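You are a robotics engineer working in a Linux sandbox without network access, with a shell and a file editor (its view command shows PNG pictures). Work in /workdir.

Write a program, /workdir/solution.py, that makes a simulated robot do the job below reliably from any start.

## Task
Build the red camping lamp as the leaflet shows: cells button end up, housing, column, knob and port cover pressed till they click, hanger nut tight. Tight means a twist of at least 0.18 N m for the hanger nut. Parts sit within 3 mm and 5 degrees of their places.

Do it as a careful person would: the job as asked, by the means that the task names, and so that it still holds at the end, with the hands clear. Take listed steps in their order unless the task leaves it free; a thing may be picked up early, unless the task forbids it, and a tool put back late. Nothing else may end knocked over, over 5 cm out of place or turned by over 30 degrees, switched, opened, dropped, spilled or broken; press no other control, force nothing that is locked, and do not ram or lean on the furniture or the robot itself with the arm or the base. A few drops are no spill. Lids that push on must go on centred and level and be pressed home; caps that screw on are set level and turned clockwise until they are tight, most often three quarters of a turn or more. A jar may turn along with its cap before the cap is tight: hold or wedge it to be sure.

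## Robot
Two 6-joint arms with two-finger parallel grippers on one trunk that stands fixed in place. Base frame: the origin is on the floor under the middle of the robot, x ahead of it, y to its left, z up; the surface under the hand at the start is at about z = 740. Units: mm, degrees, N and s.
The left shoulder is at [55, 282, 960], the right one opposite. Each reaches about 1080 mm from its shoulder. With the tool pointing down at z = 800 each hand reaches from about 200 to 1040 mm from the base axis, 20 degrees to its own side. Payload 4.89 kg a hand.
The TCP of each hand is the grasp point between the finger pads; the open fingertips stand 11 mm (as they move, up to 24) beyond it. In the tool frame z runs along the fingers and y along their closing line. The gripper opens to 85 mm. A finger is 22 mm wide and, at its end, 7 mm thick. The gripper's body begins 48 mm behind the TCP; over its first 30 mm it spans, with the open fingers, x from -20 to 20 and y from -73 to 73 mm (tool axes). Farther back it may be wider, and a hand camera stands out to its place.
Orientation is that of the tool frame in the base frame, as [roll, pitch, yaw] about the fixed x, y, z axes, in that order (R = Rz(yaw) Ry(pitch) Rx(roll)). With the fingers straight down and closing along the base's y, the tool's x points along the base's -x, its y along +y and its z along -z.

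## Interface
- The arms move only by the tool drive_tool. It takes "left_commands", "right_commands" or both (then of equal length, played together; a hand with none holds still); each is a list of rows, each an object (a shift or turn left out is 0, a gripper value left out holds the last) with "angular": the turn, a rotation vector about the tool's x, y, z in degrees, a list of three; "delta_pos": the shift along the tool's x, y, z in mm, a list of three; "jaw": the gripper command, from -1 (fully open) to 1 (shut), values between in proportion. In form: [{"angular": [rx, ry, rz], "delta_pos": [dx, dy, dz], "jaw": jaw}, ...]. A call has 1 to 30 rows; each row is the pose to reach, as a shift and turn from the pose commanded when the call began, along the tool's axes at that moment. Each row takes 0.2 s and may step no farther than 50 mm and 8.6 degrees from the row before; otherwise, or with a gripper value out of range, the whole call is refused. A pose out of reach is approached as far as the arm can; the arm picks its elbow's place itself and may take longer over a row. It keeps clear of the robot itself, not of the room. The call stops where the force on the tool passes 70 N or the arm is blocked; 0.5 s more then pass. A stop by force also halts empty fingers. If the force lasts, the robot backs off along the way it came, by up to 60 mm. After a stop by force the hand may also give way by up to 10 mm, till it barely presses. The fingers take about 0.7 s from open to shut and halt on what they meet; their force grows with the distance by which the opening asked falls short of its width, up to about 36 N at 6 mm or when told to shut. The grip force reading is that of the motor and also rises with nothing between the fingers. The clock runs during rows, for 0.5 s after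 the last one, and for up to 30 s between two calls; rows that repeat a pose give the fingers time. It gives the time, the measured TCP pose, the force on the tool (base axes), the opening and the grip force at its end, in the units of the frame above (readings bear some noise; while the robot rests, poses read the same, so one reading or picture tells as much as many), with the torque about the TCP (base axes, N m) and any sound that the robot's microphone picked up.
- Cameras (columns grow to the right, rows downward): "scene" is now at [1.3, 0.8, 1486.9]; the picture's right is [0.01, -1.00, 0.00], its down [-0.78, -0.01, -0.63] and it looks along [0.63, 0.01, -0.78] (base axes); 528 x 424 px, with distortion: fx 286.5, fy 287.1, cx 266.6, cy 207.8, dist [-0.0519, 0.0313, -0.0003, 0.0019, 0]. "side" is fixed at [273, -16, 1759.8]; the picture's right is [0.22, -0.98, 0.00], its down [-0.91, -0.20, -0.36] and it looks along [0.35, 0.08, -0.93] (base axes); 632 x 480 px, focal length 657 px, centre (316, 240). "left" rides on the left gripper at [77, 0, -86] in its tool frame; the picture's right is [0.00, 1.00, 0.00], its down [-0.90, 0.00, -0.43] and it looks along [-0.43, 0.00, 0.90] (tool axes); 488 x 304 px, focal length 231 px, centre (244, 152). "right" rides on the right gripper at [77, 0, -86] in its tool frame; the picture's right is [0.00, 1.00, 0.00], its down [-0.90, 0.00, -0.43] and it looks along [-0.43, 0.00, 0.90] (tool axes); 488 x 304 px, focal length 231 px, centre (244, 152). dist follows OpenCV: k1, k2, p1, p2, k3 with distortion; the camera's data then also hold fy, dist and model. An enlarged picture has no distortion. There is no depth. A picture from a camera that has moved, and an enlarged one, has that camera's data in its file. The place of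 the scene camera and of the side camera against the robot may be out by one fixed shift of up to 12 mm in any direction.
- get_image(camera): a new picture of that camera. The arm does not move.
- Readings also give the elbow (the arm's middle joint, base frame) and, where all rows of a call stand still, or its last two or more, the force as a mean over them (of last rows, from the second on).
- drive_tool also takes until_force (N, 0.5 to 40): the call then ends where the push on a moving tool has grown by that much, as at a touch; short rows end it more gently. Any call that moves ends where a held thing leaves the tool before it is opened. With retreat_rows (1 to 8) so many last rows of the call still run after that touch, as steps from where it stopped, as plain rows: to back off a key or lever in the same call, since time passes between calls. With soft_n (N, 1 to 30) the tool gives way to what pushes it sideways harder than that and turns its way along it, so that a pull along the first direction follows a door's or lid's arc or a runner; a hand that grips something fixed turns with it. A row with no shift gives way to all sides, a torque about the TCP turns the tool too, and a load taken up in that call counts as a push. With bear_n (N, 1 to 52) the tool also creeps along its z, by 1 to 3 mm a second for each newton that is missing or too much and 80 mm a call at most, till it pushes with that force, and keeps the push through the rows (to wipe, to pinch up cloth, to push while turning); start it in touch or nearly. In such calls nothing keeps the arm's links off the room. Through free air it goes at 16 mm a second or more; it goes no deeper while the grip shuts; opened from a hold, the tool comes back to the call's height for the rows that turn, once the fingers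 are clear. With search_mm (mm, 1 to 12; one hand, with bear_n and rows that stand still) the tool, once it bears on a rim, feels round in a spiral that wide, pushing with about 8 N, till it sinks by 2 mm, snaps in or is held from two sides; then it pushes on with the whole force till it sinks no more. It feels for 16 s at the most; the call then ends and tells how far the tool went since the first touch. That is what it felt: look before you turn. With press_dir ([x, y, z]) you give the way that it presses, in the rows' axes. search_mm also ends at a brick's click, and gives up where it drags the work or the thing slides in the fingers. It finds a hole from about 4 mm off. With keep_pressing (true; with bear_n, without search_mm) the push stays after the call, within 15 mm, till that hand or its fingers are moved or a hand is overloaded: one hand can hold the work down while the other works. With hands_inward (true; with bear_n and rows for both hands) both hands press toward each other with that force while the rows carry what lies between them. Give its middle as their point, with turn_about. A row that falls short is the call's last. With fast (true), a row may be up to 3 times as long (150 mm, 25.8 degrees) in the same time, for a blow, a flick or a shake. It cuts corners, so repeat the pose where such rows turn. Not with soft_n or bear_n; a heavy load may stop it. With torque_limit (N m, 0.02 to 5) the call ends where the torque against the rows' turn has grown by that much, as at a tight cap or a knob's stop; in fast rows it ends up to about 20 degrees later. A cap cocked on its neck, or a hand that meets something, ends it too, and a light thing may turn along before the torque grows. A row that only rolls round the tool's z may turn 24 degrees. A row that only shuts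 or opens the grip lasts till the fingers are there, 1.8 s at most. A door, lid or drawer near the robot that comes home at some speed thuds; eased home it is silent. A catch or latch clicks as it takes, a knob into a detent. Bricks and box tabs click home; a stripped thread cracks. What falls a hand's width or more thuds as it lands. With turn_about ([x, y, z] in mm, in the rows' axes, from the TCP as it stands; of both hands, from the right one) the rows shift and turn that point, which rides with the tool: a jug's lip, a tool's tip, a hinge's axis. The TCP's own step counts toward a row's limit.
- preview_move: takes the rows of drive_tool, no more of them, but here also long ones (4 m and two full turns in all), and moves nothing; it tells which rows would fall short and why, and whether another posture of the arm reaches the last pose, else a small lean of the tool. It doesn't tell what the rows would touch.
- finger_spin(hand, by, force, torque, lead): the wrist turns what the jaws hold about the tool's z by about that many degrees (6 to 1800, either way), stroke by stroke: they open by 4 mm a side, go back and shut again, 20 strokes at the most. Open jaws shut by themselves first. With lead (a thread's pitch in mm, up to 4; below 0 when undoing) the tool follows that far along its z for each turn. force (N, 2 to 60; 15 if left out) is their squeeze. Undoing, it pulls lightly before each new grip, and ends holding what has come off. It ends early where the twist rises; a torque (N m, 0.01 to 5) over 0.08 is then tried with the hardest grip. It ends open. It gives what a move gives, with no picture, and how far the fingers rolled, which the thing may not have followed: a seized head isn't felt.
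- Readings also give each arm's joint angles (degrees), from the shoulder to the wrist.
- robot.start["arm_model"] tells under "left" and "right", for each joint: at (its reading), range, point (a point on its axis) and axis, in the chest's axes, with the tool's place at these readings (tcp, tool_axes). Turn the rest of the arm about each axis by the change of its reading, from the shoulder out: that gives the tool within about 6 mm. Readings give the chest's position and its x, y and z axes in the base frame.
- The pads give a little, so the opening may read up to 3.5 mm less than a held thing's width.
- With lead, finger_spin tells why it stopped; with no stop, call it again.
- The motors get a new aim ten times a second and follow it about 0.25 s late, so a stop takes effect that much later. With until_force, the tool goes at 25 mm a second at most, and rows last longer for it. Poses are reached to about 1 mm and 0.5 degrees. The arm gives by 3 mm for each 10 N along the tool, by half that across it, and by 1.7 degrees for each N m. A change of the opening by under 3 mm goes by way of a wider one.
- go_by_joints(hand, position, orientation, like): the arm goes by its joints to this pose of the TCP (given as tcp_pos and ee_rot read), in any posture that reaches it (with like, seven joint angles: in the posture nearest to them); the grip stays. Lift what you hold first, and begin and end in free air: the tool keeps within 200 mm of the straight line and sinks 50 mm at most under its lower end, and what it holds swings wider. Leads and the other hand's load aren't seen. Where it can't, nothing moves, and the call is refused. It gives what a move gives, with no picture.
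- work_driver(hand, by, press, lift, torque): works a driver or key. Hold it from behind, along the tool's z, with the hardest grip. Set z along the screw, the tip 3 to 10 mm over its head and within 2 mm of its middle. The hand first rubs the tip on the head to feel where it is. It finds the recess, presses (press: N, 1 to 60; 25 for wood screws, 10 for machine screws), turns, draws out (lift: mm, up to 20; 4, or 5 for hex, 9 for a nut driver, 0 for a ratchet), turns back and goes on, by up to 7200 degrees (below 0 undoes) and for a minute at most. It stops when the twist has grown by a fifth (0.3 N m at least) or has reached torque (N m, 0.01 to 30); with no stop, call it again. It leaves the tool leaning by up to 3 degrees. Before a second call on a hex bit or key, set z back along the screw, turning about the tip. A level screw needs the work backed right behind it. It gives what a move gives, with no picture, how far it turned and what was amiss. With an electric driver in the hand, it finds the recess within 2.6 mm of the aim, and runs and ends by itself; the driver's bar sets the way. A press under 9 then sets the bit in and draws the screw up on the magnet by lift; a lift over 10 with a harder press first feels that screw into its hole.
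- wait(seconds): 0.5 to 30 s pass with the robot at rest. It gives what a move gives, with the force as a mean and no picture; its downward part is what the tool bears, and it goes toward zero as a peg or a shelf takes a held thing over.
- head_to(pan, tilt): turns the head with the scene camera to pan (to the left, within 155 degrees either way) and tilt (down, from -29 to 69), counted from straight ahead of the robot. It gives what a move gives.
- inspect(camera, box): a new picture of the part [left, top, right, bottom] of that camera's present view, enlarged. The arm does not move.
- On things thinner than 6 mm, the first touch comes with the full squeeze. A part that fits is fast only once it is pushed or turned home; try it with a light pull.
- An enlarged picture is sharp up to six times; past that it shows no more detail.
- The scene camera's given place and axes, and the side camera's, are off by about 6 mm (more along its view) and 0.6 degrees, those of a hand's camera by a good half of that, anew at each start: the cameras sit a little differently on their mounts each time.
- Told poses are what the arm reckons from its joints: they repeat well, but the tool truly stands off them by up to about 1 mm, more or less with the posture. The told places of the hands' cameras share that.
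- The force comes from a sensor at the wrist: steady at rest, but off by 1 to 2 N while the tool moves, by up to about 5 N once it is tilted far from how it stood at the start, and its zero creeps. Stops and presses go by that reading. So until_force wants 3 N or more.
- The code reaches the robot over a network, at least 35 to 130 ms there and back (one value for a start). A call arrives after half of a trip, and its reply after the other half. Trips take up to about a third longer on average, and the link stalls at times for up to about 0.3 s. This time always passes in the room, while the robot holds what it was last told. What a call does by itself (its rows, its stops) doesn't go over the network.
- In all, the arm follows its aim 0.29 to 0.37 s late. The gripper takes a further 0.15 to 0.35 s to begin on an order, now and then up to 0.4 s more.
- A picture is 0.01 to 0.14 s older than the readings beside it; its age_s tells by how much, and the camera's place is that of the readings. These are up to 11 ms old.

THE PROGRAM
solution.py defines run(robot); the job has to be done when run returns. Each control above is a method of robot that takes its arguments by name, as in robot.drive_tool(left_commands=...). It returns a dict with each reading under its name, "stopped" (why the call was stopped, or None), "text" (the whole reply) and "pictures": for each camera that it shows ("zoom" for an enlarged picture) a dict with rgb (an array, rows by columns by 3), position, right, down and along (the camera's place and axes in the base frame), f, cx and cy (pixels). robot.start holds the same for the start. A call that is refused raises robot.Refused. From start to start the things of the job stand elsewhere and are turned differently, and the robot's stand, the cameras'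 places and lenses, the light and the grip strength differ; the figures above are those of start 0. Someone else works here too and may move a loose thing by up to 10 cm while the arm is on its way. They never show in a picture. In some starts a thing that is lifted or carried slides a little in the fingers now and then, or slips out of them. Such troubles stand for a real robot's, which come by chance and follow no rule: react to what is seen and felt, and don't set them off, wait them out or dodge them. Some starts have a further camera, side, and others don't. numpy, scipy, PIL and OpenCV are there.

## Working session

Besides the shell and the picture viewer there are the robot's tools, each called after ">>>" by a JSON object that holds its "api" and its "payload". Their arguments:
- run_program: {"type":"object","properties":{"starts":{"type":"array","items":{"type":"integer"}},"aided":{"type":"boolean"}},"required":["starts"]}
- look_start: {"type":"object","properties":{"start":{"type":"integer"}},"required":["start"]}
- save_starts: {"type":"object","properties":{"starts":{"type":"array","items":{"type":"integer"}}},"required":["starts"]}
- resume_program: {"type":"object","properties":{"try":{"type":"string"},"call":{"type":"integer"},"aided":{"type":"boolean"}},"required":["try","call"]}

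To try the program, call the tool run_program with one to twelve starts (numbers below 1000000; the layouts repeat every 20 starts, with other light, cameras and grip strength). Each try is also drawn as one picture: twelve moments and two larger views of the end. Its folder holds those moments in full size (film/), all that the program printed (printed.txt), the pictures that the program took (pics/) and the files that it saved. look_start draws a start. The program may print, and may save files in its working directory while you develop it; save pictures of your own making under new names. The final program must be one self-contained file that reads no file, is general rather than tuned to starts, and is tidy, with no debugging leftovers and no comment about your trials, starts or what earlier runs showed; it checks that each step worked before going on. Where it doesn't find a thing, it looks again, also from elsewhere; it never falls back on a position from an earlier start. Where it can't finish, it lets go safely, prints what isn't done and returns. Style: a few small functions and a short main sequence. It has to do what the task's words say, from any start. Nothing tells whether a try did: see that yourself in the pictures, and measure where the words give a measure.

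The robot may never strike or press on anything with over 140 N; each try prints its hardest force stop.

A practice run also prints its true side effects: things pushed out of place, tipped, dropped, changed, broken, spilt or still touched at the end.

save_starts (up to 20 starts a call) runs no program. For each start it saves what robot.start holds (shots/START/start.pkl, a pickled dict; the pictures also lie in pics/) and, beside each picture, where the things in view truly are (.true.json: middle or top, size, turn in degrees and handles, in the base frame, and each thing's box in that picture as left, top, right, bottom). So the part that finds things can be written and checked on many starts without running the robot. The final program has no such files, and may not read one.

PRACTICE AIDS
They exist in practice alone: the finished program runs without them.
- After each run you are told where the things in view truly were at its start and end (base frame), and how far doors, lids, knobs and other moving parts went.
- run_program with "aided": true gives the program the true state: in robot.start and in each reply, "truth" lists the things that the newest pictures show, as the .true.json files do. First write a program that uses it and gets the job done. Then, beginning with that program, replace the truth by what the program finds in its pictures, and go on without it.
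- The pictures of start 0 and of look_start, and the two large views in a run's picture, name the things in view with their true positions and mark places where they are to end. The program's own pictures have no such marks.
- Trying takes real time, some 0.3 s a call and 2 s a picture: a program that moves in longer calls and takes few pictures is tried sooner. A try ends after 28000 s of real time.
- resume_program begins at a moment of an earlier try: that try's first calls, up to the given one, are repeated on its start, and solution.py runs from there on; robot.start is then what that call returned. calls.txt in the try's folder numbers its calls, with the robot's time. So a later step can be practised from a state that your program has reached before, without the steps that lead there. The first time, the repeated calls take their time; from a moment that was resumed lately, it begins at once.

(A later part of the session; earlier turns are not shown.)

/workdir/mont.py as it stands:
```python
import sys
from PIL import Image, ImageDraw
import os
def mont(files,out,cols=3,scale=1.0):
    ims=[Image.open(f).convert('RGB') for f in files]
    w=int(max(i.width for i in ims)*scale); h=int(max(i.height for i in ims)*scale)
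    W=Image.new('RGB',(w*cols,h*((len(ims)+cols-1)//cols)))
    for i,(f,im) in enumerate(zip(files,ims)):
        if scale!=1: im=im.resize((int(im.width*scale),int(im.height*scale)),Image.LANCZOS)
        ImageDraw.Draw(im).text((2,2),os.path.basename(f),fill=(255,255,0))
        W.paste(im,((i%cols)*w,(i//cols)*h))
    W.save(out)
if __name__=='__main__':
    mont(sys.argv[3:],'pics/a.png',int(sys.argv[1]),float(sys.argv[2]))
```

>>> {"api": "run_program", "payload": {"starts": [300,301,302,303,304,305,306,307,308,309]}}

```text
start 300: the program ran to its end; ended at 729 s after 373 calls; force stops 0; side effects: none; picture: runs/041_start300/film.png
truly, at the start (base frame, mm): lamp base middle [639.0, 0.0, 758.0], turned -152.0 degrees; green cell middle [813.0, 394.0, 773.0], turned -39.0 degrees; green cell middle [711.0, 277.0, 773.0], turned 140.0 degrees; circuit board middle [701.0, 178.0, 744.0], turned -91.0 degrees; cooling ring middle [517.0, 62.0, 746.0], turned 0.0 degrees; reflector cone middle [797.0, -286.0, 749.0], turned -136.0 degrees; white diffuser middle [661.0, -252.0, 777.0], turned -47.0 degrees; red hood middle [704.0, -381.0, 746.0], turned 93.0 degrees; red housing middle [585.0, 418.0, 772.0], turned -70.0 degrees; yellow knob middle [661.0, 279.0, 748.0], turned 146.0 degrees; port cover middle [696.0, 125.0, 748.0], turned 131.0 degrees; light column middle [574.0, -135.0, 799.0], turned -80.0 degrees; hanger nut middle [855.0, -185.0, 759.0], turned 112.0 degrees; column stand middle [574.0, -135.0, 748.0], turned -80.0 degrees; cell stand middle [605.0, 245.0, 751.0], turned -90.0 degrees; leaflet middle [896.0, 69.0, 873.0], turned -94.0 degrees
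truly, at the end (base frame, mm): lamp base middle [641.0, 3.0, 758.0], turned -153.0 degrees; green cell middle [649.0, -1.0, 779.0], turned -12.0 degrees; green cell middle [671.0, 10.0, 779.0], turned 121.0 degrees; circuit board middle [651.0, 23.0, 778.0], turned 27.0 degrees; cooling ring middle [657.0, 10.0, 832.0], turned -2.0 degrees; reflector cone middle [657.0, 10.0, 848.0], turned -137.0 degrees; white diffuser middle [657.0, 11.0, 863.0], turned -35.0 degrees; red hood middle [657.0, 11.0, 907.0], turned 120.0 degrees; red housing middle [657.0, 11.0, 799.0], turned -59.0 degrees; yellow knob middle [596.0, 3.0, 774.0], turned 143.0 degrees; port cover middle [614.0, -33.0, 768.0], turned -153.0 degrees; light column middle [657.0, 11.0, 870.0], turned -69.0 degrees; hanger nut middle [657.0, 11.0, 932.0], turned -107.0 degrees; cell stand middle [605.0, 245.0, 751.0], turned -90.0 degrees; column stand middle [574.0, -135.0, 748.0], turned -80.0 degrees
The lamp is built.

start 301: the program ran to its end; ended at 674 s after 361 calls; force stops 0; side effects: none; picture: runs/041_start301/film.png
truly, at the start (base frame, mm): lamp base middle [683.0, -24.0, 758.0], turned -93.0 degrees; green cell middle [544.0, 342.0, 773.0], turned 150.0 degrees; green cell middle [711.0, 116.0, 773.0], turned -160.0 degrees; circuit board middle [802.0, 13.0, 744.0], turned -145.0 degrees; cooling ring middle [911.0, -302.0, 746.0], turned 98.0 degrees; reflector cone middle [633.0, -188.0, 749.0], turned -118.0 degrees; white diffuser middle [677.0, -446.0, 777.0], turned 151.0 degrees; red hood middle [574.0, -70.0, 746.0], turned 57.0 degrees; red housing middle [759.0, 390.0, 772.0], turned -128.0 degrees; yellow knob middle [794.0, 97.0, 748.0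], turned -123.0 degrees; port cover middle [794.0, 180.0, 748.0], turned 153.0 degrees; light column middle [552.0, -159.0, 799.0], turned -87.0 degrees; hanger nut middle [722.0, -194.0, 759.0], turned 97.0 degrees; cell stand middle [655.0, 195.0, 751.0], turned -90.0 degrees; column stand middle [552.0, -159.0, 748.0], turned -87.0 degrees
truly, at the end (base frame, mm): lamp base middle [688.0, -24.0, 758.0], turned -90.0 degrees; green cell middle [695.0, 6.0, 779.0], turned 118.0 degrees; green cell middle [695.0, -19.0, 779.0], turned 125.0 degrees; circuit board middle [674.0, -6.0, 778.0], turned 90.0 degrees; cooling ring middle [688.0, -7.0, 832.0], turned 47.0 degrees; reflector cone middle [688.0, -7.0, 848.0], turned -103.0 degrees; white diffuser middle [688.0, -7.0, 863.0], turned -163.0 degrees; red hood middle [689.0, -7.0, 907.0], turned 58.0 degrees; red housing middle [688.0, -6.0, 799.0], turned -143.0 degrees; yellow knob middle [668.0, -64.0, 774.0], turned -48.0 degrees; port cover middle [708.0, -64.0, 768.0], turned 90.0 degrees; light column middle [688.0, -6.0, 870.0], turned -71.0 degrees; hanger nut middle [688.0, -6.0, 932.0], turned -109.0 degrees; column stand middle [552.0, -159.0, 748.0], turned -87.0 degrees; cell stand middle [655.0, 195.0, 751.0], turned -90.0 degrees
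The lamp is built.

start 302: the program ran to its end; ended at 714 s after 373 calls; force stops 0; side effects: none; picture: runs/041_start302/film.png
truly, at the start (base frame, mm): lamp base middle [637.0, -56.0, 758.0], turned 1.0 degrees; green cell middle [477.0, 344.0, 773.0], turned 152.0 degrees; green cell middle [468.0, 88.0, 773.0], turned -165.0 degrees; circuit board middle [654.0, 346.0, 744.0], turned -89.0 degrees; cooling ring middle [677.0, -399.0, 746.0], turned 84.0 degrees; reflector cone middle [731.0, -478.0, 749.0], turned 26.0 degrees; white diffuser middle [702.0, -240.0, 777.0], turned -164.0 degrees; red hood middle [523.0, -151.0, 746.0], turned 72.0 degrees; red housing middle [876.0, 236.0, 772.0], turned -148.0 degrees; yellow knob middle [511.0, 10.0, 748.0], turned -81.0 degrees; port cover middle [644.0, -168.0, 748.0], turned 2.0 degrees; light column middle [620.0, -226.0, 799.0], turned -92.0 degrees; hanger nut middle [718.0, -327.0, 759.0], turned 44.0 degrees; cell stand middle [605.0, 145.0, 751.0], turned -90.0 degrees; column stand middle [620.0, -226.0, 748.0], turned -92.0 degrees; leaflet middle [901.0, -59.0, 873.0], turned -92.0 degrees
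truly, at the end (base frame, mm): lamp base middle [638.0, -54.0, 758.0], turned 0.0 degrees; green cell middle [607.0, -48.0, 779.0], turned 121.0 degrees; green cell middle [633.0, -48.0, 779.0], turned -150.0 degrees; circuit board middle [620.0, -69.0, 778.0], turned -180.0 degrees; cooling ring middle [621.0, -55.0, 832.0], turned 109.0 degrees; white diffuser middle [620.0, -55.0, 863.0], turned -149.0 degrees; red hood middle [621.0, -55.0, 907.0], turned 66.0 degrees; red housing middle [620.0, -54.0, 799.0], turned -178.0 degrees; yellow knob middle [678.0, -74.0, 774.0], turned -111.0 degrees; port cover middle [678.0, -34.0, 768.0], turned -179.0 degrees; light column middle [620.0, -54.0, 870.0], turned -87.0 degrees; hanger nut middle [620.0, -54.0, 932.0], turned -129.0 degrees; column stand middle [620.0, -226.0, 748.0], turned -92.0 degrees; cell stand middle [605.0, 145.0, 751.0], turned -90.0 degrees
The lamp is built.

start 303: the program ran to its end; ended at 891 s after 488 calls; force stops 0; side effects: none; picture: runs/041_start303/film.png
truly, at the start (base frame, mm): lamp base middle [530.0, -25.0, 758.0], turned -175.0 degrees; green cell middle [706.0, -44.0, 773.0], turned 62.0 degrees; green cell middle [698.0, 5.0, 773.0], turned 163.0 degrees; circuit board middle [770.0, -24.0, 744.0], turned -108.0 degrees; cooling ring middle [770.0, -256.0, 746.0], turned 38.0 degrees; reflector cone middle [691.0, -504.0, 749.0], turned 172.0 degrees; white diffuser middle [667.0, -248.0, 777.0], turned -7.0 degrees; red hood middle [693.0, -406.0, 746.0], turned 34.0 degrees; red housing middle [538.0, 298.0, 772.0], turned -57.0 degrees; yellow knob middle [792.0, 54.0, 748.0], turned 60.0 degrees; port cover middle [776.0, -168.0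, 748.0], turned -91.0 degrees; light column middle [594.0, -134.0, 799.0], turned -107.0 degrees; hanger nut middle [575.0, -298.0, 759.0], turned 160.0 degrees; cell stand middle [655.0, 145.0, 751.0], turned -90.0 degrees; column stand middle [594.0, -134.0, 748.0], turned -107.0 degrees
truly, at the end (base frame, mm): lamp base middle [533.0, -24.0, 758.0], turned -174.0 degrees; green cell middle [564.0, -28.0, 779.0], turned 67.0 degrees; green cell middle [539.0, -31.0, 779.0], turned -162.0 degrees; circuit board middle [549.0, -8.0, 778.0], turned 5.0 degrees; cooling ring middle [551.0, -22.0, 832.0], turned 64.0 degrees; reflector cone middle [551.0, -22.0, 848.0], turned -128.0 degrees; white diffuser middle [551.0, -22.0, 863.0], turned 35.0 degrees; red hood middle [550.0, -22.0, 907.0], turned 67.0 degrees; red housing middle [551.0, -22.0, 799.0], turned -52.0 degrees; yellow knob middle [491.0, -8.0, 774.0], turned 36.0 degrees; port cover middle [495.0, -48.0, 768.0], turned 6.0 degrees; light column middle [551.0, -22.0, 870.0], turned -101.0 degrees; hanger nut middle [551.0, -22.0, 932.0], turned -44.0 degrees; column stand middle [594.0, -134.0, 748.0], turned -107.0 degrees
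Mishap: the second cell slipped out.
Mishap: the fingers missed the cone.
Mishap: the diffuser slipped out.
The lamp is built.

start 304: the program ran to its end; ended at 910 s after 466 calls; force stops 0; side effects: none; picture: runs/041_start304/film.png
truly, at the start (base frame, mm): lamp base middle [651.0, -8.0, 758.0], turned -85.0 degrees; green cell middle [665.0, 170.0, 773.0], turned 95.0 degrees; green cell middle [767.0, 76.0, 773.0], turned 27.0 degrees; circuit board middle [482.0, 269.0, 744.0], turned 122.0 degrees; cooling ring middle [591.0, -498.0, 746.0], turned 155.0 degrees; reflector cone middle [697.0, -386.0, 749.0], turned 10.0 degrees; white diffuser middle [564.0, -224.0, 777.0], turned 56.0 degrees; red hood middle [688.0, -285.0, 746.0], turned 143.0 degrees; red housing middle [678.0, 266.0, 772.0], turned 5.0 degrees; yellow knob middle [572.0, -63.0, 748.0], turned -147.0 degrees; port cover middle [505.0, 27.0, 748.0], turned 6.0 degrees; light column middle [474.0, -81.0, 799.0], turned -97.0 degrees; hanger nut middle [465.0, -405.0, 759.0], turned -9.0 degrees; cell stand middle [605.0, 195.0, 751.0], turned -90.0 degrees; column stand middle [474.0, -81.0, 748.0], turned -97.0 degrees; leaflet middle [908.0, 0.0, 873.0], turned -87.0 degrees
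truly, at the end (base frame, mm): lamp base middle [654.0, -7.0, 758.0], turned -85.0 degrees; green cell middle [658.0, 24.0, 779.0], turned 126.0 degrees; green cell middle [661.0, -1.0, 779.0], turned -43.0 degrees; circuit board middle [637.0, 9.0, 778.0], turned 95.0 degrees; cooling ring middle [652.0, 10.0, 832.0], turned -137.0 degrees; reflector cone middle [652.0, 11.0, 848.0], turned -10.0 degrees; white diffuser middle [652.0, 11.0, 863.0], turned 77.0 degrees; red hood middle [652.0, 11.0, 907.0], turned 158.0 degrees; red housing middle [652.0, 11.0, 799.0], turned 26.0 degrees; yellow knob middle [637.0, -49.0, 774.0], turned -157.0 degrees; port cover middle [677.0, -45.0, 768.0], turned -85.0 degrees; light column middle [652.0, 11.0, 870.0], turned -91.0 degrees; hanger nut middle [652.0, 11.0, 932.0], turned -173.0 degrees; cell stand middle [605.0, 195.0, 751.0], turned -90.0 degrees; column stand middle [474.0, -81.0, 748.0], turned -97.0 degrees
Mishap: the first cell slipped out.
Mishap: the fingers missed the cone.
The lamp is built.

start 305: the program ran to its end; ended at 763 s after 390 calls; force stops 0; side effects: none; picture: runs/041_start305/film.png
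truly, at the start (base frame, mm): lamp base middle [562.0, -237.0, 758.0], turned 154.0 degrees; green cell middle [579.0, 359.0, 773.0], turned -82.0 degrees; green cell middle [673.0, 148.0, 773.0], turned -44.0 degrees; circuit board middle [762.0, -5.0, 744.0], turned 12.0 degrees; cooling ring middle [678.0, -57.0, 746.0], turned 124.0 degrees; reflector cone middle [473.0, 47.0, 749.0], turned 169.0 degrees; white diffuser middle [645.0, -454.0, 777.0], turned 177.0 degrees; red hood middle [566.0, -123.0, 746.0], turned -100.0 degrees; red housing middle [480.0, 386.0, 772.0], turned -146.0 degrees; yellow knob middle [677.0, 41.0, 748.0], turned -114.0 degrees; port cover middle [674.0, -135.0, 748.0], turned 131.0 degrees; light column middle [597.0, 7.0, 799.0], turned -57.0 degrees; hanger nut middle [579.0, -405.0, 759.0], turned 112.0 degrees; column stand middle [597.0, 7.0, 748.0], turned -57.0 degrees; cell stand middle [605.0, 245.0, 751.0], turned -90.0 degrees; leaflet middle [909.0, -27.0, 873.0], turned -91.0 degrees
truly, at the end (base frame, mm): lamp base middle [565.0, -235.0, 758.0], turned 154.0 degrees; green cell middle [589.0, -255.0, 779.0], turned -138.0 degrees; green cell middle [567.0, -244.0, 779.0], turned -55.0 degrees; circuit board middle [587.0, -230.0, 778.0], turned -26.0 degrees; cooling ring middle [581.0, -243.0, 832.0], turned 101.0 degrees; reflector cone middle [581.0, -243.0, 848.0], turned 155.0 degrees; white diffuser middle [581.0, -243.0, 863.0], turned -134.0 degrees; red hood middle [581.0, -243.0, 907.0], turned -141.0 degrees; red housing middle [581.0, -243.0, 799.0], turned 173.0 degrees; yellow knob middle [537.0, -200.0, 774.0], turned -155.0 degrees; port cover middle [520.0, -235.0, 768.0], turned 154.0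 degrees; light column middle [581.0, -243.0, 870.0], turned -83.0 degrees; hanger nut middle [581.0, -243.0, 932.0], turned -100.0 degrees; cell stand middle [605.0, 245.0, 751.0], turned -90.0 degrees
The lamp is built.

start 306: the program ran to its end; ended at 670 s after 361 calls; force stops 0; side effects: none; picture: runs/041_start306/film.png
truly, at the start (base frame, mm): lamp base middle [660.0, -35.0, 758.0], turned -90.0 degrees; green cell middle [734.0, 246.0, 773.0], turned -125.0 degrees; green cell middle [685.0, 62.0, 773.0], turned 38.0 degrees; circuit board middle [780.0, 118.0, 744.0], turned 153.0 degrees; cooling ring middle [617.0, -287.0, 746.0], turned 47.0 degrees; reflector cone middle [881.0, -327.0, 749.0], turned 7.0 degrees; white diffuser middle [768.0, -59.0, 777.0], turned 111.0 degrees; red hood middle [783.0, -195.0, 746.0], turned 54.0 degrees; red housing middle [851.0, 351.0, 772.0], turned -103.0 degrees; yellow knob middle [577.0, 59.0, 748.0], turned -10.0 degrees; port cover middle [731.0, 15.0, 748.0], turned -170.0 degrees; light column middle [665.0, -169.0, 799.0], turned -111.0 degrees; hanger nut middle [758.0, -415.0, 759.0], turned -108.0 degrees; column stand middle [665.0, -169.0, 748.0], turned -111.0 degrees; cell stand middle [655.0, 195.0, 751.0], turned -90.0 degrees; leaflet middle [934.0, -35.0, 873.0], turned -90.0 degrees
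truly, at the end (base frame, mm): lamp base middle [664.0, -34.0, 758.0], turned -90.0 degrees; green cell middle [671.0, -29.0, 779.0], turned 161.0 degrees; green cell middle [671.0, -4.0, 779.0], turned 23.0 degrees; circuit board middle [649.0, -17.0, 778.0], turned 90.0 degrees; cooling ring middle [664.0, -17.0, 832.0], turned 70.0 degrees; reflector cone middle [664.0, -16.0, 848.0], turned 65.0 degrees; white diffuser middle [664.0, -16.0, 863.0], turned 111.0 degrees; red hood middle [664.0, -16.0, 907.0], turned 69.0 degrees; red housing middle [663.0, -16.0, 799.0], turned -100.0 degrees; yellow knob middle [644.0, -75.0, 774.0], turned 80.0 degrees; port cover middle [684.0, -74.0, 768.0], turned -90.0 degrees; light column middle [663.0, -16.0, 870.0], turned -95.0 degrees; hanger nut middle [663.0, -16.0, 932.0], turned 43.0 degrees; cell stand middle [655.0, 195.0, 751.0], turned -90.0 degrees; column stand middle [665.0, -169.0, 748.0], turned -111.0 degrees
The lamp is built.

start 307: the program ran to its end; ended at 720 s after 396 calls; force stops 0; side effects: none; picture: runs/041_start307/film.png
truly, at the start (base frame, mm): lamp base middle [582.0, -44.0, 758.0], turned -1.0 degrees; green cell middle [640.0, 354.0, 773.0], turned 119.0 degrees; green cell middle [640.0, -129.0, 773.0], turned 89.0 degrees; circuit board middle [733.0, -42.0, 744.0], turned 56.0 degrees; cooling ring middle [681.0, -529.0, 746.0], turned -158.0 degrees; reflector cone middle [439.0, -368.0, 749.0], turned 177.0 degrees; white diffuser middle [455.0, -466.0, 777.0], turned -99.0 degrees; red hood middle [796.0, -347.0, 746.0], turned -108.0 degrees; red housing middle [769.0, 250.0, 772.0], turned 117.0 degrees; yellow knob middle [555.0, -187.0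, 748.0], turned -35.0 degrees; port cover middle [678.0, -70.0, 748.0], turned 18.0 degrees; light column middle [635.0, -232.0, 799.0], turned -112.0 degrees; hanger nut middle [665.0, -304.0, 759.0], turned -72.0 degrees; cell stand middle [605.0, 145.0, 751.0], turned -90.0 degrees; column stand middle [635.0, -232.0, 748.0], turned -112.0 degrees; leaflet middle [891.0, -47.0, 873.0], turned -87.0 degrees
truly, at the end (base frame, mm): lamp base middle [584.0, -45.0, 758.0], turned 0.0 degrees; green cell middle [554.0, -38.0, 779.0], turned 88.0 degrees; green cell middle [579.0, -38.0, 779.0], turned 59.0 degrees; circuit board middle [567.0, -60.0, 778.0], turned 180.0 degrees; cooling ring middle [567.0, -44.0, 832.0], turned -109.0 degrees; reflector cone middle [566.0, -44.0, 848.0], turned -136.0 degrees; white diffuser middle [567.0, -44.0, 863.0], turned -55.0 degrees; red hood middle [566.0, -45.0, 907.0], turned -78.0 degrees; red housing middle [566.0, -45.0, 799.0], turned 132.0 degrees; yellow knob middle [624.0, -65.0, 774.0], turned -66.0 degrees; port cover middle [625.0, -25.0, 768.0], turned -1.0 degrees; light column middle [566.0, -45.0, 870.0], turned -82.0 degrees; hanger nut middle [566.0, -45.0, 932.0], turned 115.0 degrees; column stand middle [635.0, -232.0, 748.0], turned -112.0 degrees; cell stand middle [605.0, 145.0, 751.0], turned -90.0 degrees
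Mishap: the fingers missed the cone.
The lamp is built.

start 308: the program ran to its end; ended at 861 s after 449 calls; force stops 0; side effects: none; picture: runs/041_start308/film.png
truly, at the start (base frame, mm): lamp base middle [538.0, 4.0, 758.0], turned -172.0 degrees; green cell middle [554.0, 269.0, 773.0], turned -92.0 degrees; green cell middle [633.0, 76.0, 773.0], turned -53.0 degrees; circuit board middle [911.0, 269.0, 744.0], turned -119.0 degrees; cooling ring middle [668.0, -7.0, 746.0], turned -25.0 degrees; reflector cone middle [691.0, -311.0, 749.0], turned -112.0 degrees; white diffuser middle [713.0, -103.0, 777.0], turned 140.0 degrees; red hood middle [639.0, -210.0, 746.0], turned 153.0 degrees; red housing middle [630.0, 471.0, 772.0], turned 129.0 degrees; yellow knob middle [684.0, 82.0, 748.0], turned -98.0 degrees; port cover middle [561.0, 100.0, 748.0], turned 57.0 degrees; light column middle [605.0, -120.0, 799.0], turned -90.0 degrees; hanger nut middle [628.0, -335.0, 759.0], turned 93.0 degrees; cell stand middle [605.0, 245.0, 751.0], turned -90.0 degrees; column stand middle [605.0, -120.0, 748.0], turned -90.0 degrees; leaflet middle [878.0, 4.0, 873.0], turned -92.0 degrees
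truly, at the end (base frame, mm): lamp base middle [541.0, 5.0, 758.0], turned -171.0 degrees; green cell middle [572.0, 3.0, 779.0], turned -118.0 degrees; green cell middle [548.0, -2.0, 779.0], turned -15.0 degrees; circuit board middle [557.0, 21.0, 778.0], turned 9.0 degrees; cooling ring middle [560.0, 8.0, 832.0], turned 11.0 degrees; reflector cone middle [560.0, 8.0, 848.0], turned -54.0 degrees; white diffuser middle [560.0, 8.0, 863.0], turned 149.0 degrees; red hood middle [560.0, 7.0, 907.0], turned 174.0 degrees; red housing middle [559.0, 7.0, 799.0], turned 123.0 degrees; yellow knob middle [499.0, 18.0, 774.0], turned -119.0 degrees; port cover middle [505.0, -22.0, 768.0], turned 9.0 degrees; light column middle [559.0, 7.0, 870.0], turned -81.0 degrees; hanger nut middle [559.0, 7.0, 932.0], turned -119.0 degrees; cell stand middle [605.0, 245.0, 751.0], turned -90.0 degrees; column stand middle [605.0, -120.0, 748.0], turned -90.0 degrees
Mishap: the first cell slipped out.
Mishap: the hood slipped out.
The lamp is built.

start 309: the program ran to its end; ended at 2952 s after 1166 calls; force stops 0; side effects: none; picture: runs/041_start309/film.png
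truly, at the start (base frame, mm): lamp base middle [575.0, 32.0, 758.0], turned -142.0 degrees; green cell middle [656.0, 270.0, 773.0], turned -10.0 degrees; green cell middle [682.0, 159.0, 773.0], turned -94.0 degrees; circuit board middle [793.0, 346.0, 744.0], turned -109.0 degrees; cooling ring middle [544.0, -329.0, 746.0], turned -146.0 degrees; reflector cone middle [412.0, -108.0, 749.0], turned 87.0 degrees; white diffuser middle [627.0, -449.0, 777.0], turned 71.0 degrees; red hood middle [712.0, -268.0, 746.0], turned -176.0 degrees; red housing middle [448.0, 186.0, 772.0], turned -49.0 degrees; yellow knob middle [682.0, 80.0, 748.0], turned 115.0 degrees; port cover middle [751.0, -20.0, 748.0], turned 176.0 degrees; light column middle [607.0, -118.0, 799.0], turned -119.0 degrees; hanger nut middle [844.0, -287.0, 759.0], turned -77.0 degrees; cell stand middle [605.0, 245.0, 751.0], turned -90.0 degrees; column stand middle [607.0, -118.0, 748.0], turned -119.0 degrees
truly, at the end (base frame, mm): lamp base middle [575.0, 32.0, 758.0], turned -142.0 degrees; green cell middle [604.0, 45.0, 779.0], turned -17.0 degrees; green cell middle [584.0, 30.0, 779.0], turned -41.0 degrees; circuit board middle [793.0, 346.0, 744.0], turned -109.0 degrees; cooling ring middle [544.0, -329.0, 746.0], turned -146.0 degrees; reflector cone middle [412.0, -108.0, 749.0], turned 87.0 degrees; white diffuser middle [627.0, -449.0, 777.0], turned 71.0 degrees; red hood middle [712.0, -268.0, 746.0], turned -176.0 degrees; red housing middle [448.0, 186.0, 772.0], turned -49.0 degrees; yellow knob middle [682.0, 80.0, 748.0], turned 115.0 degrees; port cover middle [751.0, -20.0, 748.0], turned 176.0 degrees; light column middle [607.0, -118.0, 799.0], turned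 -119.0 degrees; hanger nut middle [844.0, -287.0, 759.0], turned -77.0 degrees; cell stand middle [605.0, 245.0, 751.0], turned -90.0 degrees
Mishap: the leaflet, the lamp or the board isn't found.
Mishap: no hand can get at the board.
Mishap: the right hand finds no free way.
Mishap: the leaflet, the lamp or the board isn't found.
Mishap: the right hand finds no free way.
Mishap: the leaflet, the lamp or the board isn't found.
Mishap: the leaflet, the lamp or the board isn't found.
Mishap: the right hand finds no free way.
Mishap: the leaflet, the lamp or the board isn't found.
Mishap: the right hand finds no free way.
Mishap: the leaflet, the lamp or the board isn't found.
Mishap: the right hand finds no free way.
Not mounted: board, port cover, knob, housing, column, ring, cone, diffuser, hood, nut
```

```bash
cd /workdir; cp solution.py final_v041.py; ls runs/041_start309/pics/*zoom.png | sort -t/ -k4 -n | sed -n '5,16p' > /tmp/l; python3 mont.py 4 1 $(cat /tmp/l) runs/041_start309/pics/000_scene.png
```

```text
(no output)
```

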